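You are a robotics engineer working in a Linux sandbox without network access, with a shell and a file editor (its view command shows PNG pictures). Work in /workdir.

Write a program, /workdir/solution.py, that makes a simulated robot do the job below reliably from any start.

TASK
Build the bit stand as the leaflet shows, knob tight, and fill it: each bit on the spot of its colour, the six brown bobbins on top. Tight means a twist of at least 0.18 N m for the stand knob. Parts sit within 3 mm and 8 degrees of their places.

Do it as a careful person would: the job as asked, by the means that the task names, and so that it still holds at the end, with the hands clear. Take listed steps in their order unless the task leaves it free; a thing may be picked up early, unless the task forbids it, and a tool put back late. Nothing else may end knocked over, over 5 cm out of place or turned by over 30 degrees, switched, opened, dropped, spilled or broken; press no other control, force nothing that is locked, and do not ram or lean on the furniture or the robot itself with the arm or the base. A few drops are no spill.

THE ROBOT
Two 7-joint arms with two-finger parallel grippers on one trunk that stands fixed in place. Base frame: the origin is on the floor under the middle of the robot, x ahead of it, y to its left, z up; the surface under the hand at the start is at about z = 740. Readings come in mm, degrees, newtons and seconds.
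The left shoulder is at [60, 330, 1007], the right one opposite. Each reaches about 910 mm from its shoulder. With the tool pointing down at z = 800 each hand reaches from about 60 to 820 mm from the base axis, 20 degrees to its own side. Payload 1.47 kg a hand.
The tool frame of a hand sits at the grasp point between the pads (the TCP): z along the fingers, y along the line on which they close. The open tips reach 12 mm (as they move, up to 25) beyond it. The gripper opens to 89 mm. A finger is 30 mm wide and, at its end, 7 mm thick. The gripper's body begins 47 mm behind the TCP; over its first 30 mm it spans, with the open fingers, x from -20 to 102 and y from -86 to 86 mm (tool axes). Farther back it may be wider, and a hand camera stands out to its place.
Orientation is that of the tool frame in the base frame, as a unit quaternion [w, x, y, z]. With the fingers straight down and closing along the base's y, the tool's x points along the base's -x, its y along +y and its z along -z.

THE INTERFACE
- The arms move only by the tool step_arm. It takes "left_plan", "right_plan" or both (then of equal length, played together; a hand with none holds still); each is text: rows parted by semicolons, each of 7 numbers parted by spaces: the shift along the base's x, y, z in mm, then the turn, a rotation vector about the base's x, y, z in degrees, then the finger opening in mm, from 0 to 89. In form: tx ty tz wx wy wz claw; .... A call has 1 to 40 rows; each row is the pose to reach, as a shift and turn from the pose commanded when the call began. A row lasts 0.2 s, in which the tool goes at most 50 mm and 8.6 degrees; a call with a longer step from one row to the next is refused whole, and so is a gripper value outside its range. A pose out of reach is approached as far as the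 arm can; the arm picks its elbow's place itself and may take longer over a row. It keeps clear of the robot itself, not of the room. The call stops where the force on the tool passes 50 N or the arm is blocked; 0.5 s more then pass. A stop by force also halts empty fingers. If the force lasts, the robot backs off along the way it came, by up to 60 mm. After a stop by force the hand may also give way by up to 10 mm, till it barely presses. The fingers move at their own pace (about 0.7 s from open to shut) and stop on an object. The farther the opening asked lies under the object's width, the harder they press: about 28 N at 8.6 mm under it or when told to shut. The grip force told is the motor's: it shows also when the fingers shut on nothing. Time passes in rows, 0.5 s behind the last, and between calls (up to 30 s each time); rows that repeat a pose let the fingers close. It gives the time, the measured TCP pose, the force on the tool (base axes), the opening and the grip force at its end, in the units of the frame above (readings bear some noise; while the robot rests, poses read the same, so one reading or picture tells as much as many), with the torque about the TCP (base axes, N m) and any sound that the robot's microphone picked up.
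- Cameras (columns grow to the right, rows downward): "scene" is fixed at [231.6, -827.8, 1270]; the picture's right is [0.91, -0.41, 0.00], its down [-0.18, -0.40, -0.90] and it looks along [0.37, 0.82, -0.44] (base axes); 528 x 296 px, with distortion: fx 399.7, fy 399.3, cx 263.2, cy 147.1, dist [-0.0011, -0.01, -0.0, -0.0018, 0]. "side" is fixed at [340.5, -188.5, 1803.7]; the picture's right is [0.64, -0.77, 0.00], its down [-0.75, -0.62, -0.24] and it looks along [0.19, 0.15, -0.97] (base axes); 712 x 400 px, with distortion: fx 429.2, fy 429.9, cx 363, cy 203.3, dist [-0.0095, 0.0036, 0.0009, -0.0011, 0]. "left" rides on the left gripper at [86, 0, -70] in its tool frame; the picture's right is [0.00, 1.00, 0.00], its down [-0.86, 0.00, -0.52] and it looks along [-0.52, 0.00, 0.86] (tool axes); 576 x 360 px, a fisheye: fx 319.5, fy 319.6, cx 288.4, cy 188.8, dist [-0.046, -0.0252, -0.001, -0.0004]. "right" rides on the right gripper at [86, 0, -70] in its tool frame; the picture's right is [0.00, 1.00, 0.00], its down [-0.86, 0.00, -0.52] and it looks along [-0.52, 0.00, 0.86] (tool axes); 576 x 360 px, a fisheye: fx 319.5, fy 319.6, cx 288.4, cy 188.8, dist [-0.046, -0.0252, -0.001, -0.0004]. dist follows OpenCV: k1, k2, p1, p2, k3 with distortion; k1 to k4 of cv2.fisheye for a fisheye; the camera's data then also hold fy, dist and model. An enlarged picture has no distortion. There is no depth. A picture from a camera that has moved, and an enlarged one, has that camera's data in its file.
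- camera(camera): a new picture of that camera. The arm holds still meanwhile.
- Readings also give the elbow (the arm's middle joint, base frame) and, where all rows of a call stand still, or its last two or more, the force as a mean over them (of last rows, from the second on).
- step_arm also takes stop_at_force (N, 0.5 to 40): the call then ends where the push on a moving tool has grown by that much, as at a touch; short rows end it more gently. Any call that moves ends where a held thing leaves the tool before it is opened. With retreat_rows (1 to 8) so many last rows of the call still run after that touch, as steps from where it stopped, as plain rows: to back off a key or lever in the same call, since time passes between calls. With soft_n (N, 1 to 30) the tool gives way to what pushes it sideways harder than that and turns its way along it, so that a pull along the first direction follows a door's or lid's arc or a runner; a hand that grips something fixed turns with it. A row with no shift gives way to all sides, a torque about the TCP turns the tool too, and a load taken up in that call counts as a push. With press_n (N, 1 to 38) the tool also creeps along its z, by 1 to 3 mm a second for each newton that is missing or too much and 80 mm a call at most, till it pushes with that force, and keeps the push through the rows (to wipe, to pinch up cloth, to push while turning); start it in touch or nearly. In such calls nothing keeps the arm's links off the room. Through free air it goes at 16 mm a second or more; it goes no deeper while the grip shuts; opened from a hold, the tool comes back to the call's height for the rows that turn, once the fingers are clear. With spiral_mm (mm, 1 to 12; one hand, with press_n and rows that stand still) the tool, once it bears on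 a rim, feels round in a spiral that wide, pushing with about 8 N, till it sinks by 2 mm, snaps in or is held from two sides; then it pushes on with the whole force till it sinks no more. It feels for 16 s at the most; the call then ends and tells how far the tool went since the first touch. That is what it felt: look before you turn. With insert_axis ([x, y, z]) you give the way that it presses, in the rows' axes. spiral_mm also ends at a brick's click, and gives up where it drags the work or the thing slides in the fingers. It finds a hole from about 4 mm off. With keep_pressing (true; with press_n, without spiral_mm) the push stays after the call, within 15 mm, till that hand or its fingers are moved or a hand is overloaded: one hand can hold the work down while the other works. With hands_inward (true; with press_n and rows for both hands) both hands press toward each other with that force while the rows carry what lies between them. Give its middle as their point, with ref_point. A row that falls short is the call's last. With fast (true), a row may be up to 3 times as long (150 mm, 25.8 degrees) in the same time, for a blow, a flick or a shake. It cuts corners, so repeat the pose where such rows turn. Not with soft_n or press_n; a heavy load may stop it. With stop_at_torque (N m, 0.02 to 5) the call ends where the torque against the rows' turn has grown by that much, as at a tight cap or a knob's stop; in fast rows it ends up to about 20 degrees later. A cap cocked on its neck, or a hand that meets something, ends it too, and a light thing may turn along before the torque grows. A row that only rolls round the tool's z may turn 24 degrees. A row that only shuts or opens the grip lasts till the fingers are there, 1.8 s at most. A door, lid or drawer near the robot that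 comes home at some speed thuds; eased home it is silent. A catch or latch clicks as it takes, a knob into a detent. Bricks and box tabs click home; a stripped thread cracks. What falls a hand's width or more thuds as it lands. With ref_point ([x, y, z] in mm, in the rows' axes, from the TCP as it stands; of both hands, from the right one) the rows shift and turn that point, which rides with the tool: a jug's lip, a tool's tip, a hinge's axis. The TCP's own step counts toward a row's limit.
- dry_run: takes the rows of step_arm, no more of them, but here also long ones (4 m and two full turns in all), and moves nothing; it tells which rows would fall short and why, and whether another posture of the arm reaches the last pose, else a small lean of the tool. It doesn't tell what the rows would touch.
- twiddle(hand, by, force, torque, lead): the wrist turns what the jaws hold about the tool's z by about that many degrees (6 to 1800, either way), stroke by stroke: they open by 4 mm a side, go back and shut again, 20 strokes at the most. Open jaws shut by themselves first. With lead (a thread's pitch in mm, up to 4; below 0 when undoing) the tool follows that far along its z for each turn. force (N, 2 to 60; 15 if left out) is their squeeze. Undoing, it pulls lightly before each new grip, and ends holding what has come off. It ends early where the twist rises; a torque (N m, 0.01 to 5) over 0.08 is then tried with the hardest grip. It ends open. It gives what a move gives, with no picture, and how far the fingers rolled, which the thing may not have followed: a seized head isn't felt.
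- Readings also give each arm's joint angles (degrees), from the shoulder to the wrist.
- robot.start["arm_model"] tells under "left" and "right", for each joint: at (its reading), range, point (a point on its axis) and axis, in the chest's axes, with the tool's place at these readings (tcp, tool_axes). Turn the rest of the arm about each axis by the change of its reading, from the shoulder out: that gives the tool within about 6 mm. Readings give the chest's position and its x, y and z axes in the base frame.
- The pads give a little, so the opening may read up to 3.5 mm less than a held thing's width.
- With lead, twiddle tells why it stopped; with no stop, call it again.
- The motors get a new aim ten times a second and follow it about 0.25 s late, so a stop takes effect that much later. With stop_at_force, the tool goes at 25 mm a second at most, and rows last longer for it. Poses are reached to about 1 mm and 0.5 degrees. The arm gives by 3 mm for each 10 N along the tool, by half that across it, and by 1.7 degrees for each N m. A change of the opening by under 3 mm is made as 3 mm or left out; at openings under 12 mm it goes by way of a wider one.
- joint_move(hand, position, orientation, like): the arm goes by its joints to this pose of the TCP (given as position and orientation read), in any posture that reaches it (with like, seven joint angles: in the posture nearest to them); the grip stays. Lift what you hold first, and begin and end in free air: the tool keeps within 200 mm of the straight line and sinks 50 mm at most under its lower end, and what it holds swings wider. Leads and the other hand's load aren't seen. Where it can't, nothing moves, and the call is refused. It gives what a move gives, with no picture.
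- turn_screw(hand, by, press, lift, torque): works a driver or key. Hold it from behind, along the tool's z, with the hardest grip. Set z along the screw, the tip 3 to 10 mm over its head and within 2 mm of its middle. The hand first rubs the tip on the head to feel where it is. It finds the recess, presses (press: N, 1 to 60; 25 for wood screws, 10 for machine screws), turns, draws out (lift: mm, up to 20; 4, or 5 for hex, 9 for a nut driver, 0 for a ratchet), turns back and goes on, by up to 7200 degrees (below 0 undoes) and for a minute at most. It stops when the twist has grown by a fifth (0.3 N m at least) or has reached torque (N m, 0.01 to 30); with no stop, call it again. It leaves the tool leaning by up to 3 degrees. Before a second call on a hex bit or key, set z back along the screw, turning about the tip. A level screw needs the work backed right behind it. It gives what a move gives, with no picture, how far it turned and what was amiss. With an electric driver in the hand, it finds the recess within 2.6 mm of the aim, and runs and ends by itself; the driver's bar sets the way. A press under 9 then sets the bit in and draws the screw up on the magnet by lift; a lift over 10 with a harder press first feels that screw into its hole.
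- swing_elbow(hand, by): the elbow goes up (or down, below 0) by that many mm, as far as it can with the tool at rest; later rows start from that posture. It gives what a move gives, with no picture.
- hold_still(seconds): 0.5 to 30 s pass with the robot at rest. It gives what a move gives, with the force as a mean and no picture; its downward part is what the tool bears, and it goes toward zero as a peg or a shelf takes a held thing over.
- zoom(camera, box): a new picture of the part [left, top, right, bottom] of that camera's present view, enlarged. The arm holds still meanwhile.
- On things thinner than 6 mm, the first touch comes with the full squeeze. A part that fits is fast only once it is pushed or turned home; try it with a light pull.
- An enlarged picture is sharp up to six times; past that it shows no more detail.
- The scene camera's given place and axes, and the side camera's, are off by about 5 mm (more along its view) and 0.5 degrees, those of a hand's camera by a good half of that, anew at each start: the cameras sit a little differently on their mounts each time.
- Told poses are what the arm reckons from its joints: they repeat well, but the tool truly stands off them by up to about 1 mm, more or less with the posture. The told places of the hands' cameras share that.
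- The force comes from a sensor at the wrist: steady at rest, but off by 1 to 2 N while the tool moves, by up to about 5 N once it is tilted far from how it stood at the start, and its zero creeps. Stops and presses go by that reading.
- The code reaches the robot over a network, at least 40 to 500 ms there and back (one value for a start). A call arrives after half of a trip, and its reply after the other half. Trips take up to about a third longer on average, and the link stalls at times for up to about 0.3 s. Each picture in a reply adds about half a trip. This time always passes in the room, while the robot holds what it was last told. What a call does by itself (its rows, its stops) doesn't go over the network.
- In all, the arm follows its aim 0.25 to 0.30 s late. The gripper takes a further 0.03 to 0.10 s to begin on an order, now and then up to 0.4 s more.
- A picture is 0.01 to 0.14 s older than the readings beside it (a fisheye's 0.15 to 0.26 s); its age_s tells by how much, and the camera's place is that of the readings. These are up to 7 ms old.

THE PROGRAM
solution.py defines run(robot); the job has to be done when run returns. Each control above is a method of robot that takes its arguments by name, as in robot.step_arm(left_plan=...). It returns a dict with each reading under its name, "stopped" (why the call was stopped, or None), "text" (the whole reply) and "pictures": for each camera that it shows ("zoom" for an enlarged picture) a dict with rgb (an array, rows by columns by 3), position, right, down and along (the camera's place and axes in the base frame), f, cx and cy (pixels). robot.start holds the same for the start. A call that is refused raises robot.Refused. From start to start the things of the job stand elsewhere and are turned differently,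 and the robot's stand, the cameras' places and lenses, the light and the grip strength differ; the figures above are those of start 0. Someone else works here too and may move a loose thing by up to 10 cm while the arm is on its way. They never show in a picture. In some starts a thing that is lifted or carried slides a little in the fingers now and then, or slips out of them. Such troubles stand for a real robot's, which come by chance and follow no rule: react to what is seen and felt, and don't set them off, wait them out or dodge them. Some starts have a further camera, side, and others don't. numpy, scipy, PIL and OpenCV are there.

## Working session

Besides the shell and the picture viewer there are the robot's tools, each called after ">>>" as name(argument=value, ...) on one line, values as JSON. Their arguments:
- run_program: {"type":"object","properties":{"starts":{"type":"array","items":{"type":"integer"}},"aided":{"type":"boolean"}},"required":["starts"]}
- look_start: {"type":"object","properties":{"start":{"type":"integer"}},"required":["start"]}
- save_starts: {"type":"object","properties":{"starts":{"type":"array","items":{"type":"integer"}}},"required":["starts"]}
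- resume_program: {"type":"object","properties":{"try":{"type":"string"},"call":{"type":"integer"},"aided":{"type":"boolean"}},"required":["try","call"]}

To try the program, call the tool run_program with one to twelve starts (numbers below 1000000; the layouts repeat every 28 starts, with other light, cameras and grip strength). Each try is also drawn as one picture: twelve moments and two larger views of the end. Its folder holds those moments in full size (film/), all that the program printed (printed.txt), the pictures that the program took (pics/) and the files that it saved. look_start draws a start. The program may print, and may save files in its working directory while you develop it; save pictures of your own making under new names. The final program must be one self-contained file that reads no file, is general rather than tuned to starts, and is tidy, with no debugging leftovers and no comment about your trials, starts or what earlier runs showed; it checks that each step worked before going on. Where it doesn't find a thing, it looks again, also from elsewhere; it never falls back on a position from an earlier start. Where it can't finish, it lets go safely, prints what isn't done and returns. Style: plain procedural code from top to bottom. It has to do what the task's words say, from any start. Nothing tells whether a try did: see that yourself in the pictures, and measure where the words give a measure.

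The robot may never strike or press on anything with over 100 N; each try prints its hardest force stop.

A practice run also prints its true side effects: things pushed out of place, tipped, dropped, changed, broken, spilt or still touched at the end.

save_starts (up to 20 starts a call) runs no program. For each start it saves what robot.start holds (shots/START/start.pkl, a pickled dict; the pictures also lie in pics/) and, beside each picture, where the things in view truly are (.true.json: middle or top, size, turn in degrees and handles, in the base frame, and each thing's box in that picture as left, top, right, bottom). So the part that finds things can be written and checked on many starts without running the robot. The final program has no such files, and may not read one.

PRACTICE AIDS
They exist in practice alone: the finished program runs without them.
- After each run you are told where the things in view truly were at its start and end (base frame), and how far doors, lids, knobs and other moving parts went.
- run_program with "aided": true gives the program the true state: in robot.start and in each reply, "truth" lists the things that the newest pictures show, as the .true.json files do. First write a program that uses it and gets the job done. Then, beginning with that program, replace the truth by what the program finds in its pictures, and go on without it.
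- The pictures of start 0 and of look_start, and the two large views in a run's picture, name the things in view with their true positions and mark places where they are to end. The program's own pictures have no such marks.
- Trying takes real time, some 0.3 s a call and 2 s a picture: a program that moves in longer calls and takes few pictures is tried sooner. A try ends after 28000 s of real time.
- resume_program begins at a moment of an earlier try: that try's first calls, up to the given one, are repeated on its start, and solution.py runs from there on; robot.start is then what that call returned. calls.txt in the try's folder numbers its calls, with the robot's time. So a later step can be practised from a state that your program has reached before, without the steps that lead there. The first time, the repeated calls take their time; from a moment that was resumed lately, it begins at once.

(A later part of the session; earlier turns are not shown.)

```bash
cd /workdir; ls; wc -l src/*; cat src/g_plan*
```

```text
__pycache__
bcmp.py
bench.py
bf.py
build.py
dd.py
dev.py
dev_solution.py
eng.py
exp1.py
exp2.py
exp3.py
fin.py
kin.py
lg.py
lib0.py
main.py
mm.py
montage.py
off.py
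opt.json
ov.py
pics
probe.py
runs
seats.py
seq.py
shots
solution.py
src
start0
t1.py
t10.py
t100.py
t101.py
t102.py
t103.py
t104.py
t105.py
t106.py
t11.py
t12.py
t13.py
t14.py
t15.py
t16.py
t17.py
t18.py
t19.py
t2.py
t20.py
t21.py
t22.py
t23.py
t24.py
t25.py
t26.py
t27.py
t28.py
t29.py
t3.py
t30.py
t31.py
t32.py
t33.py
t34.py
t35.py
t36.py
t37.py
t38.py
t39.py
t4.py
t40.py
t41.py
t42.py
t43.py
t44.py
t45.py
t46.py
t47.py
t48.py
t49.py
t5.py
t50.py
t51.py
t52.py
t53.py
t54.py
t55.py
t56.py
t57.py
t58.py
t59.py
t6.py
t60.py
t61.py
t62.py
t63.py
t64.py
t65.py
t66.py
t67.py
t68.py
t69.py
t7.py
t70.py
t71.py
t72.py
t73.py
t74.py
t75.py
t76.py
t77.py
t78.py
t79.py
t8.py
t80.py
t81.py
t82.py
t83.py
t84.py
t85.py
t86.py
t87.py
t88.py
t89.py
t9.py
t90.py
t91.py
t92.py
t93.py
t94.py
t95.py
t96.py
t97.py
t98.py
t99.py
t_base.py
t_kin.py
t_prof.py
t_surv.py
tmp
trial.py
zz.py
   110 src/a_head.py
   213 src/b_arm.py
   182 src/c_eye.py
    91 src/d_models.py
   412 src/e_scene.py
   212 src/f_survey.py
   379 src/g_plan.py
   531 src/h_act.py
   183 src/i_job.py
  2313 total


# ---------------------------------------------------------------- what the hand must keep clear of

FINGER_BOXES = np.array([  # from and to along the tool's x, y (outward from the pad) and z
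    [-16, 16, 0, 7, -15.5, 25], [-8, 8, 7, 14, -15.5, 17], [-15, 15, 2, 18, -47, -15],
    [-8, 8, 2, 31, -47, -18], [-9, 9, 2, 52, -60, -34]])
BODY_BOXES = np.array([
    [-26, 26, 0, 54, -80, -45], [-41, 41, 0, 58, -290, -78], [-56, -30, 0, 16, -120, -77],
    [73, 118, 0, 18, -106, -58], [38, 93, 0, 18, -125, -85]])
FINGER_GAP = 2.5  # on each side of a part while the hand is open
STAND_OFF = 130.0  # from which the hand comes in to hold the base
SIGHTING = 42.0  # height of a bit's tip over its socket when that is first sighted


def skin(profile, centre=(0, 0), spacing=4.0):
    """Points all over the flank of a turned body."""
    heights, radii = np.transpose(profile)
    levels = np.linspace(heights[0], heights[-1], int(np.ptp(heights) / spacing) + 2)
    radii = np.interp(levels, heights, radii)
    return np.vstack([ring(radius, z, centre, int(2 * np.pi * radius / spacing) + 2) for z, radius in zip(levels, radii)])


def posts_skin(feet):
    return np.vstack([skin([(foot[2] + 6, 4.9), (foot[2] + SOCKET_HEIGHT, 4.9)], foot, 6.5) for foot in feet])


def slab_rim(size, spacing):
    points = grid(*(np.linspace(-side / 2, side / 2, int(side / spacing)) for side in size), [0]).reshape(-1, 3)
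    return points[(np.abs(points[:, :2]) >= np.array(size) / 2).any(1)]


SKINS = {kind: [skin(profile) for profile in profiles] for kind, profiles in PROFILES.items()}
SKINS["tier"][0] = np.vstack([ring(45, -46, count=50), ring(45, -35, count=70), posts_skin(TIER_SOCKETS - 46 * UP)]
                             + [ring(radius, -35, count=radius) for radius in range(15, 42, 6)])
BASE_SKIN = np.vstack([ring(BASE_RADIUS, -1, count=140), posts_skin(BASE_SOCKETS), skin([(0, 4), (ROD_HEIGHT, 4)])])
LEAFLET_SKIN = grid(np.r_[0:40:8, 40:298:16], np.linspace(-210, 210, 61), [1]).reshape(-1, 3)


def obstacles(without=None):
    """Points on everything near the table. Beyond the mat's ends there may be clutter, except right around the part left out."""
    clutter = placed(world.mat, grid(np.arange(-260, 200, 18), np.r_[-560:-400:18, 416:580:18], [20, 42]).reshape(-1, 3))
    points = [clutter if without is None else clutter[length(flat(clutter - without.p)) > 60]]
    points += [placed(world.base, BASE_SKIN), placed(world.mat, slab_rim(MAT_SIZE, 8))]
    points += [placed(rack, np.vstack([slab_rim(rack.size, 5), posts_skin(rack.posts)])) for rack in world.racks]
    points += [snag + ring(20, 0) for snag in world.snags]
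    points += [placed(part, np.vstack(SKINS[part.kind])) for part in fitted() + loose_parts() if part is not without]
    if world.leaflet:
        points.append(placed(world.leaflet, LEAFLET_SKIN))
    return np.vstack(points)


def hand_boxes(width):
    """The hand as boxes on one side of its middle, with the fingers anywhere from open to shut on this width."""
    fingers = FINGER_BOXES + np.array([0, 0, width / 2, width / 2 + FINGER_GAP * (width > 0), 0, 0])
    return np.vstack([fingers, BODY_BOXES]).reshape(-1, 3, 2)


def ground_gap(p, R, width):
    """For rows of tool poses, how far the hand stays above the ground."""
    boxes = hand_boxes(width)
    tips = [(side * (12 + 4 * np.sin(a)), y, 21 + 4 * np.cos(a))
            for side in (-1, 1) for y in boxes[0, 1] for a in (0, 0.52, 1.05, 1.57)]
    points = np.vstack([tips] + [grid(*box).reshape(-1, 3) for box in boxes[1:]])
    points = np.vstack([points, points * [1, -1, 1]])
    points = p[:, None] + points @ R.transpose(0, 2, 1)
    gaps = points[..., 2] - world.base.p[2]
    low = gaps < 5
    gaps[low] = points[low, 2] - ground(points[low])
    return gaps.min(1)


def way_up(R):
    """The way up in the plane of the pads, along which an open hand comes to a part and leaves."""
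    return unit(UP - R[..., 1] * R[..., 2:, 1])


def air_merit(p, R, width, points):
    """For rows of tool poses, 0 to 3 by how far the hand keeps from these points on its way down; minus infinity if too near."""
    gaps, upward = np.full(len(p), 6.0), np.einsum("nij,ni->nj", R, way_up(R)) if width else R[:, 2]
    for box in hand_boxes(width):
        corners = p[:, None] + grid(box[0], [-box[1, 1], box[1, 1]], box[2]).reshape(-1, 3) @ R.transpose(0, 2, 1)
        near = points[(points > corners.min((0, 1)) - [20, 20, 6]).all(1) & (points < corners.max((0, 1)) + [20, 20, 40]).all(1)]
        rows = np.flatnonzero(gaps > 0)
        local = ((near - p[rows, None]) @ R[rows]).astype(np.float32)
        for lift in (0, 11, 22, 35):
            x, y, z = np.moveaxis(local - lift * upward[rows, None].astype(np.float32), 2, 0)
            squares = sum(np.maximum(np.abs(v - np.float32(ends.mean())) - np.float32(np.ptp(ends) / 2), 0) ** 2
                          for v, ends in zip((x, np.abs(y), z), box))
            gaps[rows] = np.minimum(gaps[rows], np.sqrt(squares.min(1, initial=36)))
    repeats = sum((length(flat(p - there)) < 40) * np.maximum(R[:, :, 2] @ tool[:, 2] - 0.8, 0) for there, tool in world.bumps)
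    return np.where(gaps > 0.6, 3 * np.sqrt(gaps / 6) - 20 * repeats, -np.inf)


def reach_merit(hand, p, R):
    """For rows of tool poses, 0 to 2 by how freely the arm gets there from cruising height; minus infinity where it cannot."""
    if len(p) == 0:
        return np.zeros(0)
    joints, spare = postures(hand, np.vstack([p, above(hand, p, R)]), np.vstack([R, R]))
    spare = spare.reshape(2, -1).min(0)
    smooth = np.abs(joints[:len(p)] - joints[len(p):]).max(1) < 75
    bent = np.minimum(np.abs(joints[:len(p), 5]), 15) / 15  # a straight wrist makes small moves unsteady
    return np.where((spare > 8) & smooth, np.minimum(spare, 25) / 25 + bent, -np.inf)


def pose_merit(hand, p, R, width, points, fall):
    """For rows of tool poses, how well the open hand fits there, if need be this much higher; and its positions then."""
    lift = np.maximum(1 - ground_gap(p, R, width), 0)
    p = p + np.outer(lift, UP)
    merit = np.where((R[:, 2, 2] < -0.35) & (lift <= fall), 0, -np.inf)
    rows = np.flatnonzero(merit == 0)
    merit[rows] = reach_merit(hand, p[rows], R[rows])
    for rows in np.array_split(np.flatnonzero(merit >= 0), np.sum(merit >= 0) // 60 + 1):
        if len(rows):
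            merit[rows] += air_merit(p[rows], R[rows], width, points)
    return merit - lift / 3, p


# ---------------------------------------------------------------- choosing grips and places
# A grip is the pose of a part in the tool's frame, and the point of the part that the pads touch. At a lean of 0 the tool
# points down the part's axis; at a lean above 0 the part's lower end points to the camera's side.

FITTING_LEANS = {"spacer": (25, 30, 35), "tier": (0, 10, 20), "knob": (0,)} | {colour: (20, 25, 30, 35) for colour in HEADS}
CARRYING_LEANS = np.arange(-165, 181, 15)
PAD_SPOTS = grid([-13, -11, -9, -6, 0, 6, 9, 11, 13], [0], [22, 21, 20, 18.5, 17, 14]).reshape(-1, 3)
FITTING_SPOTS = {"spacer": PAD_SPOTS[PAD_SPOTS[:, 0] < -5],  # the rod must pass behind the hand
                 "knob": PAD_SPOTS[PAD_SPOTS[:, 0] == 0]}  # the wrist must turn about its axis
SHANK_SPOTS = PAD_SPOTS[(np.abs(PAD_SPOTS).sum(1) < 32) & (PAD_SPOTS[:, 2] < 22)]  # a thin shank slips off the pads' corners
SHANK_STATIONS = (-12, -19, -27)
ROLLS = np.r_[0:360:15, -7.5, 7.5, -22.5, 22.5, 172.5, 187.5, 157.5, 202.5]


def grip_of(kind, lean, spot=(-11, 0, 18.5), station=0.0):
    """The grip in which the pads' spot bears on the part this far above its waist."""
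    R = turn([0, 180 + lean, 0])
    width = 2 * SHANK if station else girth(kind)
    return Record(kind=kind, p=spot - station * R[:, 2], R=R, lean=lean, touch=station * UP, width=width)


def tool_poses(p, R, grip):
    """The tool poses that hold the gripped part at rows of poses."""
    R = R @ grip.R.T
    return p - R @ grip.p, R


def grasps(hand, part, leans, stations=(0.0,), spots=PAD_SPOTS):
    """The ways to pick the part up, as (merit, grip, tool position, tool rotation); the best one for each lean and station."""
    ends = (1, -1) if part.kind == "spacer" else (1,)
    rolls = np.vstack([frame(end * part.R[:, 2], [1e-3, 2e-4, -1]) @ spin(ROLLS) for end in ends])
    others, found = obstacles(without=part), []
    for station in stations:
        own = SKINS[part.kind][1 if station else 0] if station or part.kind == "tier" else np.empty((0, 3))
        points = np.vstack([others, placed(part, own)])
        grips = [grip_of(part.kind, lean, 17 * UP, station) for lean in leans]
        R, touch = np.vstack([rolls @ grip.R.T for grip in grips]), part.p + station * part.R[:, 2]
        reach = np.where((R[:, 2, 2] < -0.4) & (np.abs(R[:, 2, 1]) < 0.55), 0, -np.inf)
        reach[reach == 0] = reach_merit(hand, touch - R[reach == 0] @ (17 * UP), R[reach == 0])
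        for lean in leans:
            rows = np.flatnonzero((np.repeat(leans, len(rolls)) == lean) & (reach >= 0))
            i, k = grid(rows, range(len(spots))).reshape(-1, 2).astype(int).T
            p = touch - np.einsum("nij,nj->ni", R[i], spots[k])
            overlap = np.minimum(np.array([15, 23.5]) - np.abs(spots[k][:, ::2]), 9)
            merit = reach[i] - np.sum(6 / overlap, 1) - 2 * np.abs(R[i, 2, 1]) - 1.5 * (station != 0)
            merit += world.chance.normal(0, world.doubt, len(i))
            rows = np.flatnonzero(ground_gap(p, R[i], grips[0].width) > 0.6)
            if len(rows):
                merit = merit[rows] + air_merit(p[rows], R[i[rows]], grips[0].width, points)
                best = rows[merit.argmax()]
                if merit.max() > -np.inf:
                    found.append((merit.max(), grip_of(part.kind, lean, spots[k[best]], station), p[best], R[i[best]]))
    return found


def rim_grasps(hand, tier):
    """The ways to pick the tier up between a socket's top and the underside of its disc, in the same form."""
    width = TIER_SOCKETS[0, 2] + SOCKET_HEIGHT
    grips = []
    for side, socket, slant in grid([-1, 1], range(6), [-25, 0, 25]).reshape(-1, 3):
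        R = turn([0, slant, 0]) @ frame([0, side, 0], -UP) @ spin(-60 * socket)
        touch = at_height(TIER_SOCKETS[socket], width / 2 - WAIST["tier"])
        grips.append(Record(kind="tier", p=12 * UP - R @ touch, R=R, touch=touch, width=width))
    p, R = map(np.array, zip(*[tool_poses(tier.p, tier.R, grip) for grip in grips]))
    merit, p = pose_merit(hand, p, R, width, obstacles(without=tier), 0)
    return [(merit[i] - 5 * abs(grips[i].p[0]) / 45, grips[i], p[i], R[i]) for i in np.flatnonzero(merit > -np.inf)]


def best_fitting(hand, job, grip, without=None):
    """The best way to hold the gripped part in its place on the stand, as (merit, tool position, tool rotation)."""
    seat = seat_of(job)
    angles = np.arange(0, 360, 5)
    p, R = tool_poses(seat.p, seat.R @ spin(angles), grip)
    points = obstacles(without)
    merit, p = pose_merit(hand, p, R, grip.width, points, 10)
    lift = ROD_HEIGHT - SEATS[job.kind] + 20 if job.kind in SEATS else SOCKET_HEIGHT + SIGHTING
    merit -= 5 * (postures(hand, p + lift * UP, R)[1] < 3)
    if job.kind == "tier":  # turned like the base; but on a far stand, a socket right behind the knob would be out of reach
        wanted = 0 if seat.p[0] < 685 else 30 - azimuth(seat.R[:, 0])
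        merit += 2 * (np.abs(wrap(angles - wanted, 60)) <= 2.5)
    if job.kind in HEADS:
        mouth = mouth_of(seat)
        high = points[points[:, 2] > mouth[2] + 5] - mouth
        sight = unit(p + R @ CAMERA_AT - mouth)
        misses = np.sqrt(np.maximum(length(high) ** 2 - np.maximum(sight @ high.T, 0) ** 2, 0)).min(1, initial=8)
        merit += 3 * (misses / 8 - 1) - 6 * (misses < 4)  # the socket is to be in sight,
        merit += 3 * np.minimum(np.abs(R[:, 1, 1]) - 0.7, 0)  # and the bit from the side as well
    return merit.max(), p[merit.argmax()], R[merit.argmax()]


def free_spots(part):
    """Some roomy spots on and before the mat, the best first, with their merits; those near the part count for more."""
    points = obstacles(without=part)
    spots = placed(world.mat, grid(np.arange(-235, 126, 30), np.arange(-270, 271, 30), [0]).reshape(-1, 3))
    room = np.array([length(flat(points - spot)).min() for spot in spots]) - (part.kind == "tier") * 30
    free = (room > 42) & (ground(spots) < world.mat.p[2] + 1)
    spots, merit = spots[free], np.minimum(room[free], 60) / 30 - length(flat(spots[free] - part.p)) / 300
    chosen = []
    for i in np.argsort(-merit):
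        if len(chosen) < 8 and all(length(spots[i] - spots[k]) > 70 for k in chosen):
            chosen.append(i)
    if not chosen:
        raise Setback("there is no free place to put a part down")
    return spots[chosen], merit[chosen]


def resting_places(part, hands):
    """Free places and poses in which the part is easy to pick up anew with one of these hands, as rows of (merit, p, R)."""
    points, (spots, merit) = obstacles(without=part), free_spots(part)
    angles = np.arange(0, 360, 20)
    attitudes = [(frame(heading(angles), UP), 30, 0)] * (part.kind != "tier")
    attitudes += [(spin(angles), FITTING_LEANS[part.kind][0], 3)] * (part.kind in SEATS)
    if part.kind == "tier":  # stood aslant on its rim, it settles on its underside
        attitudes += [(spin(angles) @ turn([0, -tilt, 0]), 0, -tilt / 15) for tilt in (30, 45)]
    places = []
    for R, lean, bonus in attitudes:
        i, k = grid(range(len(spots)), range(len(R))).reshape(-1, 2).astype(int).T
        p = at_height(spots[i], (ground(spots[i]) + depth_below(part.kind, R[k, :, 2]))[:, None])
        grip = grip_of(part.kind, lean)
        tools = tool_poses(p, R[k] @ spin(180), grip)
        ease = np.max([pose_merit(hand, *tools, grip.width, points, 2)[0] for hand in hands], 0)
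        if bonus:
            ease = np.repeat(ease.reshape(-1, len(R)).max(1), len(R))
        total = merit[i] + ease + bonus
        best = [n for n in np.argsort(-total)[:40] if total[n] > -np.inf]
        places += [(total[n], p[n], R[k[n]] @ spin(roll)) for n in best for roll in (0, 180)]
    if not places:
        raise Setback("there is no free place to put a part down")
    return tuple(map(np.array, zip(*places)))


def best_resting(hand, places, grip, without=None):
    """The best way to put the gripped part down, as (merit, tool position, tool rotation)."""
    by_rim = abs(grip.R[1, 2]) > 0.7
    grip = changed(grip, R=frame(grip.R[:, 2], -grip.p if by_rim else np.cross([0, 1, 0], grip.R[:, 2])))
    p, R = tool_poses(places[1], places[2], grip)
    merit, p = pose_merit(hand, p, R, grip.width, obstacles(without), 15)
    merit += places[0]
    return merit.max(), p[merit.argmax()], R[merit.argmax()]


def best_of(choices):
    """Of choices that begin with their merit, the rest of the best feasible one, or None."""
    best = max(choices, key=lambda choice: choice[0], default=[-np.inf])
    return best[1:] if best[0] > -np.inf else None


def plan_fitting(part, job):
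    """The hands that can fit the part, and the best grasp that serves for that as it lies, if any."""
    hands, choices = set(), []
    for hand in HANDS:
        grips = [grip_of(part.kind, lean) if lean else grip_of(part.kind, 0, 17 * UP) for lean in FITTING_LEANS[part.kind]]
        merits = {grip.lean: best_fitting(hand, job, grip, part)[0] for grip in grips}
        leans = [lean for lean, merit in merits.items() if merit > -np.inf]
        if leans:
            hands.add((max(merits.values()), hand))
            choices += [(merit + best_fitting(hand, job, grip, part)[0], hand, grip, p, R)
                        for merit, grip, p, R in grasps(hand, part, leans, spots=FITTING_SPOTS.get(part.kind, PAD_SPOTS))]
    if not hands:
        raise Setback(f"no hand can reach the place of the {job.name}")
    return [hand for merit, hand in hands if merit > max(hands)[0] - 1.5], best_of(choices)


def carrying_grasps(part, by_shank):
    """The grasps that will do to move the part, as (merit, hand, grip, tool position, tool rotation), the best first."""
    where = (SHANK_STATIONS, SHANK_SPOTS) if by_shank else ()
    tipped = part.kind == "tier" and part.R[2, 2] < 0.5
    leans = CARRYING_LEANS + world.chance.uniform(-7.5, 7.5) * (world.doubt > 0)
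    choices = [(merit, hand, *rest) for hand in HANDS
               for merit, *rest in (rim_grasps(hand, part) if tipped else grasps(hand, part, leans, *where))]
    return sorted(choices, key=lambda choice: -choice[0])


def plan_shifting(part, places):
    """The best grasp for putting the part down in one of these places, if any; by a bit's shank if its head is hemmed in."""
    rated = []
    for by_shank in range(1 + (part.kind in HEADS)):
        choices = carrying_grasps(part, by_shank)
        for merit, hand, grip, p, R in choices[:20]:
            ease = best_resting(hand, places, grip, part)[0]
            if ease > -np.inf:
                rated.append((merit + ease, hand, grip, p, R))
            if len(rated) >= 8 and part.kind in HEADS:
                break
        if rated and choices and choices[0][0] > -1:
            break
    return best_of(rated)


def shut_hand_at(points, R):
    """For rows of tool rotations, the tool positions that put the lowest place of the shut fingers on these points."""
    tips = np.vstack([points for points, _ in finger_shape(0)]) @ R.transpose(0, 2, 1)
    lowest = tips[..., 2:] < tips[..., 2:].min(1, keepdims=True) + 0.5
    return points - np.sum(tips * lowest, 1) / lowest.sum(1)


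def plan_steadying(hand):
    """The tool pose from which the shut fingers can press on the base's rim, clear of the hand that turns the knob."""
    angle, lean, roll = grid(np.arange(18, 360, 36), [45, 53, 60], [0, 90, 180, 270]).reshape(-1, 3).T
    outward = heading(angle) @ world.base.R.T
    R = frame(-outward * np.tan(np.radians(lean))[:, None] - UP, UP) @ spin(roll)
    p = shut_hand_at(world.base.p + (BASE_RADIUS - 8) * outward + 6 * UP, R)
    swept = pose(other(hand))[0] + skin([(-35, 45), (15, 50), (20, 85), (40, 85), (45, 130), (130, 130), (300, 90)], spacing=12)
    merit = pose_merit(hand, p, R, 0, np.vstack([obstacles(), swept]), 0)[0] + reach_merit(hand, p - STAND_OFF * R[:, :, 2], R)
    merit += 5 * outward @ unit([-0.3, side_of(hand), 0])
    if merit.max() == -np.inf:
        raise Setback("the base cannot be held")
    return p[merit.argmax()], R[merit.argmax()]


def ways_out(part, others):
    """The pushes that take a part's head past these points to a less crowded place, as (merit, direction, distance)."""
    floor = part.p[2] - depth_below(part.kind, part.R[:, 2])
    near = others[(others[:, 2] > floor + 3) & (others[:, 2] < floor + 40)]
    steps, found = np.arange(0, 440, 6), []
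    for way in heading(azimuth(world.mat.R[:, 0]) + np.arange(0, 360, 15)):
        path = part.p + np.outer(steps, way)
        gaps = length(near[:, :2] - path[:, None, :2]) - girth(part.kind) / 2
        level = (ground(path) <= max(floor + 3, ground(part.p))) & ~behind_leaflet(path)
        passable = np.cumprod((gaps.min(1, initial=99) > gaps[0].min(initial=1) - 3.5) & level)
        crowding = 0.01 + np.sum(np.maximum(1 - gaps / 20, 0) ** 2, 1)
        relief = passable * (1 - crowding / crowding[0])
        merit = np.where(relief > 0.2, 8 * relief - steps / 50 - 8 * (relief < 0.35), -np.inf)
        if merit.max() > -np.inf:
            found.append((merit.max() + world.chance.normal(0, world.doubt), way, min(steps[merit.argmax()], 90)))
    return sorted(found, key=lambda push: -push[0])


def bite(p, R, point, way):
    """For rows of tool poses, how far above their ends the shut fingers meet this point when they move along the way."""
    local = (point - np.outer(np.arange(70), way) - p[:, None]) @ R
    abreast = (np.abs(local[..., :2]) < [15, 7]).all(2)
    return np.where(abreast.any(1), 25 - local[range(len(p)), abreast.argmax(1), 2], -np.inf)


def plan_shove(part):
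    """A stroke of the shut fingers that frees a hemmed-in part, as (hand, start, rotation, stroke)."""
    others, own, head = obstacles(without=part), placed(part, np.vstack(SKINS[part.kind])), placed(part, SKINS[part.kind][-1])
    low, high = head[:, 2].min() + 2, head[:, 2].max() - 2.5
    styles = grid([-15, 0, 20], [-50, -35, -20, 0, 20, 35, 50], range(0, 360, 90), range(-6, 7, 2))
    lean, sideways, roll, aside = styles.reshape(-1, 4).T
    choices = []
    for rank, (gain, way, distance) in enumerate(ways_out(part, others)):
        if rank >= 8 and best_of(choices):
            break
        axes = np.array([way, np.cross(UP, way)])
        R = frame(np.tan(np.radians([lean, sideways])).T @ axes - UP, way) @ spin(roll)
        behind = part.p + np.c_[((head - part.p) @ way).min() - 4 - np.where(roll % 180, 12, 18), aside] @ axes
        p, stroke = shut_hand_at(at_height(behind, low), R), (distance + 8) * way
        for hand in HANDS:
            merit, raised = pose_merit(hand, p, R, 0, np.vstack([others, own]), high - low)
            depth = bite(raised, R, part.p, way)
            merit = np.where(depth > part.p[2] - high, merit + np.minimum(depth, 5) - 4 - np.abs(aside) / 9, -np.inf)
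            for share in np.linspace(0, 1, 2 + distance // 30)[1:]:
                rows = np.flatnonzero(merit > -np.inf)
                if len(rows):
                    on_the_way = pose_merit(hand, raised[rows] + share * stroke, R[rows], 0, others, 0.5)[0]
                    merit[rows] += np.minimum(on_the_way - 4, 0) / (1 + distance // 30)
            merit -= roll % 180 == 0
            choices.append((merit.max() + gain, hand, raised[merit.argmax()], R[merit.argmax()], stroke))
    return best_of(choices)
```

```bash
cd /workdir; cat src/h_act*
```

```text
# ---------------------------------------------------------------- picking up and putting down

HOVER = 32.0  # height above a grasp from which the part is measured once more
KNOB_TORQUE = 0.26  # N m
AIMS = (-0.6, -0.6, -0.6, -2.0, 0.8, -1.3, 0.1)  # beyond a socket's middle, along the line of sight, for one push after another


def aligned(R, axis, wanted):
    """The rotation R, turned by the least amount that brings the axis onto the wanted one."""
    return Rotation.align_vectors([wanted], [axis])[0].as_matrix() @ R


def angle_between(one, another):
    return np.degrees(np.arccos(np.clip(one @ another, -1, 1)))


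def look_at(hand, part):
    middle = part.p - 16 * part.R[:, 2] * (part.kind not in ("spacer", "knob"))
    return look(hand, middle, 130 if part.kind == "tier" else 72)


def ready(hand, width):
    rise(hand)
    set_claw(hand, width)


def hover_over(part, hand, grip, p, R):
    """Brings the open hand over a grasp and measures the part from there."""
    ready(hand, grip.width + 2 * FINGER_GAP)
    travel(hand, p + HOVER * way_up(R), R)
    if (R @ grip.R)[:, 2] @ part.R[:, 2] < 0:
        part = changed(part, R=part.R @ turn([180, 0, 0]))
    view = look_at(hand, part)

    def measured(guess, shifts, tilt):
        return refit([view], guess, np.vstack([freedom(shifts), tilting(guess, tilt)]))
    near, far = measured(part, (2.5, 2.5, 0), 2.5), measured(part, (3, 3, 1.5), 10)
    settle(far)
    seen = measured(far, (2, 2, 0), 2) if far.score > near.score + 0.08 else measured(near, (1, 1, 0), 1)
    if seen.score < 0.4 or length(seen.p - part.p) > 10:
        raise Setback(f"the {part.kind} part is not where it was")
    return seen


def take_hold(part, hand, grip):
    """From just above the part: lowers the hand around it and grips it. After a setback it reaches deeper for a shank."""
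    R = pose(hand)[1]
    R = aligned(R, R @ grip.R[:, 2], part.R[:, 2])
    p = part.p - R @ grip.p
    glide(hand, p + HOVER * way_up(R), R)
    deeper = min(4 * world.doubt, 2) * (grip.width == 2 * SHANK)
    feel_down(hand, (pose(hand)[0] - p) @ way_up(R) + deeper, up=way_up(R))
    held = within(*pose(hand), part)
    if not on_pads(placed(held, grip.touch)) or pose(hand)[0][2] > p[2] + 5:
        bump(hand)
    held.p[1] = -held.R[1] @ grip.touch
    set_claw(hand, 0)
    rig.grip = changed(grip, hand=hand, p=held.p, R=held.R)


def on_pads(point):
    return abs(point[0]) < 15.5 and point[2] < 24


def comes_away(hand, idle):
    """Lifts the held part a little. If the stand hangs on it, by the load over the idle one, sets that down again."""
    nudge(hand, 8 * UP)
    free = load(hand) < idle + 1.5
    if not free:
        feel_down(hand, 12, force=9, stride=1)
    return free


def pick(part, hand, grip):
    idle = load(hand)
    take_hold(part, hand, grip)
    if on_stand(part) and not comes_away(hand, idle):
        release()
        raise Surprise(f"the {part.kind} part is stuck in the stand")
    nudge(hand, 50 * way_up(pose(hand)[1]))
    check_grip()


def held_part(view=None):
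    return out_of(*((view.tcp, view.tool) if view else pose(rig.grip.hand)), rig.grip)


def lower_end(part):
    return part.p - WAIST[part.kind] * part.R[:, 2]


def mouth_of(seat):
    return lower_end(seat) + (SOCKET_HEIGHT - SOCKET_FLOOR) * UP


def held_tip():
    return lower_end(held_part())


def still_held():
    return opening(rig.grip.hand) > rig.grip.width - 7


def side_view():
    """The parked hand's view of the held part, lined up by the holding fingers, and the finger that stands before the part."""
    hand = rig.grip.hand
    p, R = pose(hand)
    view = look(open_wide(other(hand)), p + 20 * R[:, 2], 120, wait=0)
    facing = R[:, 1] @ unit(view.eye - p)
    far, near = [points for points, _ in finger_shape(opening(hand))[2:]][::1 if facing > 0 else -1]
    seen, _, score = fit([view], [(far, 1), (near, 2)], p, R, freedom((3, 3, 0), axes=frame(p - view.eye)))
    if abs(facing) > 0.4 and score > 0.35:
        return changed(view, eye=view.eye + p - seen), near @ R.T + p
    return None, None


def check_grip(view=None, side=None, finger=None, screens=(), margin=0.12):
    """Makes sure that the part is still in the fingers, and measures how it sits there. It counts as having slid if it then
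    fits better by the margin. The hand's own view tells little along its line of sight; for that there is the side view."""
    grip = rig.grip
    if not still_held():
        raise Setback(f"the {grip.kind} part is not in the fingers")
    view = view or look_at(grip.hand, held_part())
    part, shape = held_part(view), None
    if not grip.touch.any() and grip.kind in HEADS:
        shank, (head, rank) = SHAPES[grip.kind]
        squash = [1, min(opening(grip.hand) / grip.width, 1), 1]
        shape = [shank, ((head @ grip.R.T * squash) @ grip.R, rank)]
    tilts = freedom(turns=(3, 1, 3), axes=view.tool)
    seen = refit([view], part, np.vstack([freedom((1.2, 1.2, 0), axes=frame(part.p - view.eye)), tilts]), screens, shape)
    slid = refit([view], part, across_sight(view, part, 3.5, 9, 3), screens, shape)
    if slid.score > seen.score + margin:
        seen = slid
    if seen.score < 0.3:
        raise Setback(f"the {grip.kind} part is not to be seen in the fingers")
    if side:
        turned = refit([side], seen, freedom((1.5, 0, 1.5), (0, 6, 0), view.tool), [finger])
        both = refit([view, side], turned, freedom((1, 0.5, 1), (1, 1, 1), view.tool), [finger], shape)
        if turned.score > 0.35 and both.score > seen.score - 0.1:
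            seen = both
    held = within(view.tcp, view.tool, seen)
    rig.grip = changed(grip, p=held.p, R=held.R)


def sight_tip(views):
    """Finds the end of the held bit's shank by the edges that two views have in common there, and tilts the grip to suit."""
    grip, ends = rig.grip, np.arange(-3, 3.01, 0.1)

    def clarity(spots, normals):
        marks = []
        for view in views:
            part = held_part(view)
            axes = frame(lower_end(part) - view.eye, -part.R[:, 2])[:, :2].T
            points = lower_end(part) + (spots + ends[:, None, None] * [1, 0]) @ axes
            jump = length(np.subtract(*(seen_at(view, points + step * normals @ axes) for step in (0.3, -0.3))))
            marks.append(jump / (jump + 0.1))
        return np.sqrt(np.prod(marks, 0))

    def flanks(start, end):
        left, right = (clarity(np.linspace([start, k * SHANK], [end, k * SHANK], 9), np.array([0, k])).mean(1) for k in (-1, 1))
        return np.sqrt(left * right)
    around = heading(np.arange(-60, 61, 20))[:, :2]
    cap = np.exp(np.log(clarity(1.4 * around - [1.15, 0], around) + 0.03).mean(1))
    merit = cap + flanks(-2.6, -1) - 0.6 * flanks(0.6, 2.2) - 0.015 * ends ** 2
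    surplus, sight = ends[merit.argmax()], unit(lower_end(grip) - CAMERA_AT)
    if merit.max() > 1.05 and abs(surplus) > 0.35:
        tilt = np.degrees(surplus / WAIST[grip.kind] / max(-sight @ grip.R[:, 2], 0.4))
        rig.grip = changed(grip, R=turn(tilt * unit(np.cross(grip.R[:, 2], sight))) @ grip.R)


def release():
    """Opens the fingers a little; gives the part as it was let go."""
    part = held_part()
    rig.grip, world.last_seen = None, part.p
    set_claw(part.hand, part.width + 2 * FINGER_GAP)
    return part


def put_down(hands):
    """Lays the held part on a free place, so that one of these hands can pick it up for fitting.
    One early touch means that something is in the way there; another one, that the part hangs lower than was thought."""
    hand = rig.grip.hand
    for failures in range(3):
        merit, p, R = best_resting(hand, resting_places(held_part(), hands), rig.grip)
        if merit == -np.inf:
            break
        try:
            travel(hand, p + 15 * UP, R)
            if feel_down(hand, 17, force=2) > 7 or failures:
                part = release()
                world.parts.insert(0, Record(kind=part.kind, p=part.p, R=part.R, trust=0.9))
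                nudge(hand, 35 * way_up(R))
                return rise(hand)
        except Surprise:
            find_stand()
        world.snags.append(p + R @ rig.grip.p)
    raise Setback(f"the {rig.grip.kind} part cannot be put down as it is held")


def shove(part, hand, p, R, stroke):
    ready(hand, 0)
    travel(hand, p, R)
    play(hand, rows_to(hand, p + stroke, stride=4), stop_at_force=4)
    world.last_seen = part.p = part.p + flat(pose(hand)[0] - p) - 6 * unit(stroke)
    nudge(hand, -3 * unit(stroke))
    rise(hand)


def let_go():
    """After a setback: sets down what a hand may still hold, and takes the hands up."""
    rig.busy = None
    if rig.grip and still_held():
        hand = rig.grip.hand
        try:
            put_down(HANDS)
        except Setback as setback:
            print("setting it down as it is:", setback)
    if rig.grip and still_held():
        try:
            travel(hand, at_height(free_spots(held_part())[0][0], world.table + 130), pose(hand)[1])
        except Setback as setback:
            print("setting it down right here:", setback)
        feel_down(hand, pose(hand)[0][2] - world.table - 15, force=2)
        release()
    if rig.grip:
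        world.last_seen, rig.grip = pose(rig.grip.hand)[0], None
    for hand in sorted(HANDS, key=lambda hand: -pose(hand)[0][2]):
        rise(hand)


# ---------------------------------------------------------------- fitting parts to the stand

def upright_at(point, R, tolerance=0.0):
    """The tool pose, near the rotation R, that holds the part upright with its lower end at this point."""
    axis = R @ rig.grip.R[:, 2]
    if angle_between(axis, UP) > tolerance:
        R = aligned(R, axis, UP)
    return point - R @ lower_end(rig.grip), R


def steer(point, **options):
    """Takes the held part's lower end to a point nearby."""
    hand = rig.grip.hand
    p, R = upright_at(point, pose(hand)[1], 1.5)
    if length(turn_between(pose(hand)[1], R)) > 10:
        raise Surprise(f"the {rig.grip.kind} part has turned in the fingers")
    glide(hand, p, R, **options)


def screens_in(view, but=None):
    parts = [part for part in fitted() if part.kind != but] + ([held_part(view)] if rig.grip else [])
    return [body for part in parts for body in bodies(part)] + [placed(world.base, ROD_SHAPE[0][0])]


def sight_stand(views, on_tier, base):
    """The base's pose from these views of its sockets or of the tier's, near the given pose."""
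    mount, shape = base, BASE_SHAPE
    if on_tier:
        mount, shape = out_of(base.p, base.R, job_of("tier")), SHAPES["tier"]
    screens = screens_in(views[-1], "tier" if on_tier else None)
    p, R, score = fit(views, shape, mount.p, mount.R, freedom((2, 2, 0.8), (0, 0, 1.2)), screens)
    if score < 0.48:
        raise Surprise("the stand is not where it was")
    base = out_of(p, R, within(mount.p, mount.R, base))
    base.R = spin(azimuth(base.R[:, 0]))
    world.base = changed(base, p=at_height(base.p, world.base.p[2]))
    return base


def bits_before(view, point):
    """The bodies of the fitted bits that are nearer to the camera than this point."""
    distance = length(flat(point - view.eye))
    nearer = [part for part in fitted() if part.kind in HEADS and length(flat(part.p - view.eye)) < distance]
    return [body for part in nearer for body in bodies(part)]


def sight_mouth(view, mouth):
    """A socket's mouth as the view shows it near the given place, or None if it is hidden."""
    ways = freedom((0.7, 0.7, 0), axes=frame(mouth - view.eye))
    screens = bodies(held_part(view)) + bits_before(view, mouth)
    mouth, _, score = fit([view], socket_shape(-SOCKET_HEIGHT * UP), mouth, np.eye(3), ways, screens, (1, 0.3))
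    return mouth if score > 0.45 else None


def sight_socket(job, astray):
    """From high over the socket: brings the held bit's tip just over its mouth; gives that mouth and the line of sight.
    If the last push went astray, the grip is measured afresh."""
    hand, on_tier = rig.grip.hand, job.kind == "brown"
    first = look(hand, mouth_of(seat_of(job)) + 25 * UP, 150)
    check_grip(first, *side_view())
    base = sight_stand([first], on_tier, world.base)
    steer(placed(base, mouth_of(job)) + 6 * UP, stop_at_force=4)
    view = look(hand, placed(base, mouth_of(job)) + 18 * UP, 80)
    check_grip(view, screens=bits_before(view, held_tip()), margin=0 if astray else 0.12)
    sight_tip([first, view])
    expected = placed(sight_stand([first, view], on_tier, base), mouth_of(job))
    mouth = sight_mouth(view, expected)
    mouth = expected if mouth is None else mouth
    return mouth, (mouth - view.eye) / length(flat(mouth - view.eye))


def push_in(mouth):
    """Lowers the bit slowly and yieldingly, so that the socket's funnel can guide it; tells how deep its tip got."""
    sunk = (mouth - held_tip())[2]
    for _ in range(4):
        depth, stride = (9, 0.4) if sunk < 5 else (19, 1.2)
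        gain = feel_down(rig.grip.hand, depth - sunk, force=9, stride=stride, soft_n=1.5)
        sunk = (mouth - held_tip())[2]
        if not 0.8 < sunk < SOCKET_HEIGHT - 0.5 or gain < 0.3:
            break
    return sunk


def beside_socket(mouth):
    """Whether the held bit is seen to pass behind the socket's far rim or before its brass wall."""
    view = look(rig.grip.hand, mouth, 50)
    mouth = sight_mouth(view, mouth)
    if mouth is None:
        return False
    middle = project(view, mouth + grid([-2.5, 0, 2.5], [-8, -4, 0, 3]).reshape(-1, 2) @ np.array([view.axes[0], UP]))
    if any(covers(hull(view, body), middle).any() for body in bits_before(view, mouth)):
        return False
    sight = (mouth - view.eye) / length(flat(mouth - view.eye))

    def strips(asides, heights):
        return seen_at(view, mouth + grid(asides, heights) @ np.array([np.cross(UP, sight), UP]))
    rim = np.arange(-1.5 * sight[2], 0.5 - 4.9 * sight[2], 0.1)
    crossing = length((strips([-0.4, 0, 0.4], rim + 0.25) - strips([-0.4, 0, 0.4], rim - 0.25)).mean(0)).max()
    left, centre, right = tint(view, strips([-2.8, 0, 2.8], np.arange(-8, -3.4, 0.5)))[..., 1].mean(1)
    return min(left, right) < -0.35 and (crossing > 0.45 or centre > min(left, right) + 0.35)


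def insert_bit(job, R):
    """Steers the held bit's tip over its socket by sight and pushes it home; gives its seat as it was sighted.
    After a miss, the height at which the tip struck tells how far it is off along the line of sight."""
    hand, amends, sunk = rig.grip.hand, 0.0, 0.0
    travel(hand, *upright_at(mouth_of(seat_of(job)) + SIGHTING * UP, R))
    for aim in AIMS:
        (mouth, sight), sunk = sight_socket(job, astray=sunk > 5), 0.0
        if length(flat(mouth - held_tip())) < 2.5:
            for _ in range(2):
                if length(flat(mouth + (aim + amends) * sight - held_tip())) > 0.6:
                    steer(mouth + (aim + amends) * flat(sight) + 4 * UP)
            idle = load(hand)
            sunk = push_in(mouth)
            if (sunk > 5 and not beside_socket(mouth)) or not comes_away(hand, idle):
                return changed(job, p=mouth - mouth_of(job) + job.p, R=np.eye(3))
            surplus = sunk - SOCKET_HEIGHT * (sunk > 5)
            amends = np.clip(surplus / -sight[2], -2.5, 2.5) * (abs(surplus) < 2.2)
        nudge(hand, (mouth + SIGHTING * UP - held_tip())[2] * UP)
    raise Setback(f"the {job.name} does not go into its socket")


def find_rod(job, R):
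    """Sights the top of the rod from two sides, past the held part; gives where it is."""
    hand, top = rig.grip.hand, world.base.p + ROD_HEIGHT * UP
    p, R = upright_at(top + 22 * UP, R)
    stations = p - unit(flat(R[:, 0])) * (55 if job.kind == "tier" else 10) + np.outer([-50, -25, 0, 25, 50], R[:, 1])
    stations = stations[postures(hand, stations, np.array([R] * 5))[1] > 5][:4]
    if len(stations) < 2:
        raise Setback("the rod cannot be sighted from here")
    travel(hand, stations[0], R)
    views = [look(hand, top - 25 * UP, 90)]
    glide(hand, stations[-1], R)
    views.append(look(hand, top - 25 * UP, 90))
    parts = [changed(part, p=part.p - world.base.p) for part in fitted() if part.kind in SEATS]
    shape = ROD_SHAPE + [(body, 4) for part in parts for body in bodies(part)[:2]]
    foot, _, score = fit(views, shape, world.base.p, np.eye(3), freedom((2.5, 2.5, 1)), bodies(held_part(views[-1])))
    if score < 0.35:
        raise Surprise("the stand is not where it was")
    world.base.p = at_height(foot, world.base.p[2])
    return foot + ROD_HEIGHT * UP


def set_on_rod(job, R):
    """Brings the held part's hole down over the top of the rod; gives where that top is."""
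    top = find_rod(job, R)
    steer(top + 15 * UP)
    check_grip()
    steer(top + 6 * UP)
    if length(flat(top - held_tip())) > 0.5:
        steer(top + 5 * UP)
    feel_down(rig.grip.hand, 20)
    return top


def slide_down_rod(job, R):
    """Eases the held part past the top of the rod, feeling round for it only if it bears firmly there, and lowers it."""
    hand, top = rig.grip.hand, set_on_rod(job, R)

    def caught():
        return (top - held_tip())[2] < 5
    for _ in range(2):
        if caught():
            feel_down(hand, 12, force=7, stride=1, soft_n=1.5)
    if caught():
        play(hand, np.zeros((2, 6)), press_n=8, spiral_mm=5, insert_axis=[0, 0, -1])
    if caught():
        raise Surprise(f"the {job.name} does not go onto the rod")
    seat = changed(job, p=top - ROD_HEIGHT * UP + job.p, R=held_part().R)
    feel_down(hand, (held_part().p - seat.p)[2] + 2, force=6, soft_n=4)
    return seat


def run_down(hand, seat):
    """Turns the knob till it stands its torque without giving any more; tells whether it came to that."""
    rig.grip = None
    for _ in range(7):
        reply = command("twiddle", hand=hand, by=1800, force=15, torque=KNOB_TORQUE, lead=THREAD_PITCH)
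        rig.claw[hand], seat.p = opening(hand), at_height(pose(hand)[0], seat.p[2])
        if "torque" not in (reply["stopped"] or ""):
            knob = opening(hand) > girth("knob") and seen_in_seat([look_at(hand, seat)], seat)
            if not knob:
                raise Surprise("the knob is not on the rod")
            nudge(hand, np.clip((knob.p - pose(hand)[0])[2] + 13, -5, 0) * UP)
        elif abs(reply["fingers rolled"]) < 10:
            return True
    return False


def tighten(job, seat):
    """Screws the gripped knob tight while the other hand holds the base."""
    hand, helper = rig.grip.hand, other(rig.grip.hand)
    p, R = plan_steadying(helper)
    rig.busy = hand
    ready(helper, 0)
    travel(helper, p - STAND_OFF * R[:, 2], R)
    try:
        glide(helper, p, stop_at_force=4)
        feel_down(helper, 10)
        play(helper, np.zeros((4, 6)), press_n=14, insert_axis=[0, 0, -1], keep_pressing=True)
        world.stand_known = False
        job.tight = run_down(hand, seat)
    finally:
        nudge(helper, 6 * UP)
        glide(helper, p - STAND_OFF * R[:, 2])
        park(helper)
        rig.busy = None


def screw_on_knob(job, R):
    seat = changed(job, p=set_on_rod(job, R) - ROD_HEIGHT * UP + job.p, R=np.eye(3))
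    if abs(rig.grip.p[0]) > 1.5:
        knob = release()
        take_hold(knob, knob.hand, grip_of("knob", 0, 17 * UP))
    tighten(job, seat)
    return seat


def seen_in_seat(views, seat, highest=10):
    """The part as the views show it at its seat or up to this much above, or None if it is not there."""
    ways = np.vstack([freedom((0.6, 0.6, 2.5)), freedom(turns=(1.5, 1.5, 5 * (seat.kind == "tier")))])
    screens = [solid([(-1, 4.9), (SOCKET_HEIGHT, 4.9)]) + lower_end(seat)] * (seat.kind in HEADS)
    screens += [body for part in fitted() if part.step > max(seat.step, 1) for body in bodies(part)]
    seen = best_fit(refit(views, changed(turned, p=seat.p + lift * UP), ways, screens)
                   for turned in turns_of(seat) for lift in np.arange(0, highest + 1, 5))
    borne_out = seen.score > 0.53 or (seen.score > 0.44 and (seat.kind == "tier" or mean_credit(views, seen) > 0.38))
    return seen if borne_out and length(flat(seen.p - seat.p)) < 3 and seen.p[2] > seat.p[2] - 6 else None


def lined_up(view):
    """The view, shifted so that it shows the base just where that is known to be."""
    seen, _, score = fit([view], BASE_SHAPE, world.base.p, world.base.R, freedom((1.5, 1.5, 0)), screens_in(view))
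    return changed(view, eye=view.eye + (world.base.p - seen) * (score > 0.45))


def inspect(job):
    """Looks from above whether the job's part is at or above its seat."""
    seat = seat_of(job)
    highest = ROD_HEIGHT - SEATS[job.kind] if job.kind in SEATS else SOCKET_HEIGHT
    return seen_in_seat([lined_up(view) for view in stereo(seat.p, 170)], seat, highest)


def accept(job, seen, seat):
    """Counts the job as done if its part was seen right down in its seat."""
    job.done = bool(seen) and seen.p[2] < seat.p[2] + 2 and (job.kind != "knob" or job.tight)
    if job.done:
        world.last_seen = None
        if job.kind == "tier":
            turn_tier(seen.R)
    return job.done


def leave_in_seat(job, seat, hand):
    """Lets go of the part and looks whether it sits in its place."""
    if rig.grip:
        release()
    nudge(hand, 25 * UP)
    seen = seen_in_seat([look_at(hand, seat)], seat)
    rise(hand)
    if not accept(job, seen, seat):
        raise Surprise(f"the {job.name} is not right in its place")


def press_home(job, part, hand, grip):
    """Grips a part that stands high in its place, or a knob that is not tight, and finishes the work."""
    seat = changed(job, p=at_height(part.p, seat_of(job).p[2]), R=part.R)
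    take_hold(part, hand, grip)
    try:
        if job.kind == "knob":
            tighten(job, seat)
        else:
            feel_down(hand, (part.p - seat.p)[2] + 7, force=min(9 + 3 * job.setbacks, 20), soft_n=3)
    finally:
        if rig.grip:
            release()
    leave_in_seat(job, seat, hand)


def fit_part(job):
    """Puts the held part in its place on the stand."""
    hand = rig.grip.hand
    way = {"spacer": slide_down_rod, "tier": slide_down_rod, "knob": screw_on_knob}.get(job.kind, insert_bit)
    for attempts_left in (2, 1, 0):
        merit, _, R = best_fitting(hand, job, rig.grip)
        if merit == -np.inf:
            raise Setback(f"the {job.name} cannot be fitted as it is held")
        job.tried = True
        try:
            seat = way(job, R)
        except Surprise as surprise:
            if not (attempts_left and rig.grip):
                raise
            print(f"{job.name}: {surprise}")
            find_stand()
        else:
            return leave_in_seat(job, seat, hand)
```

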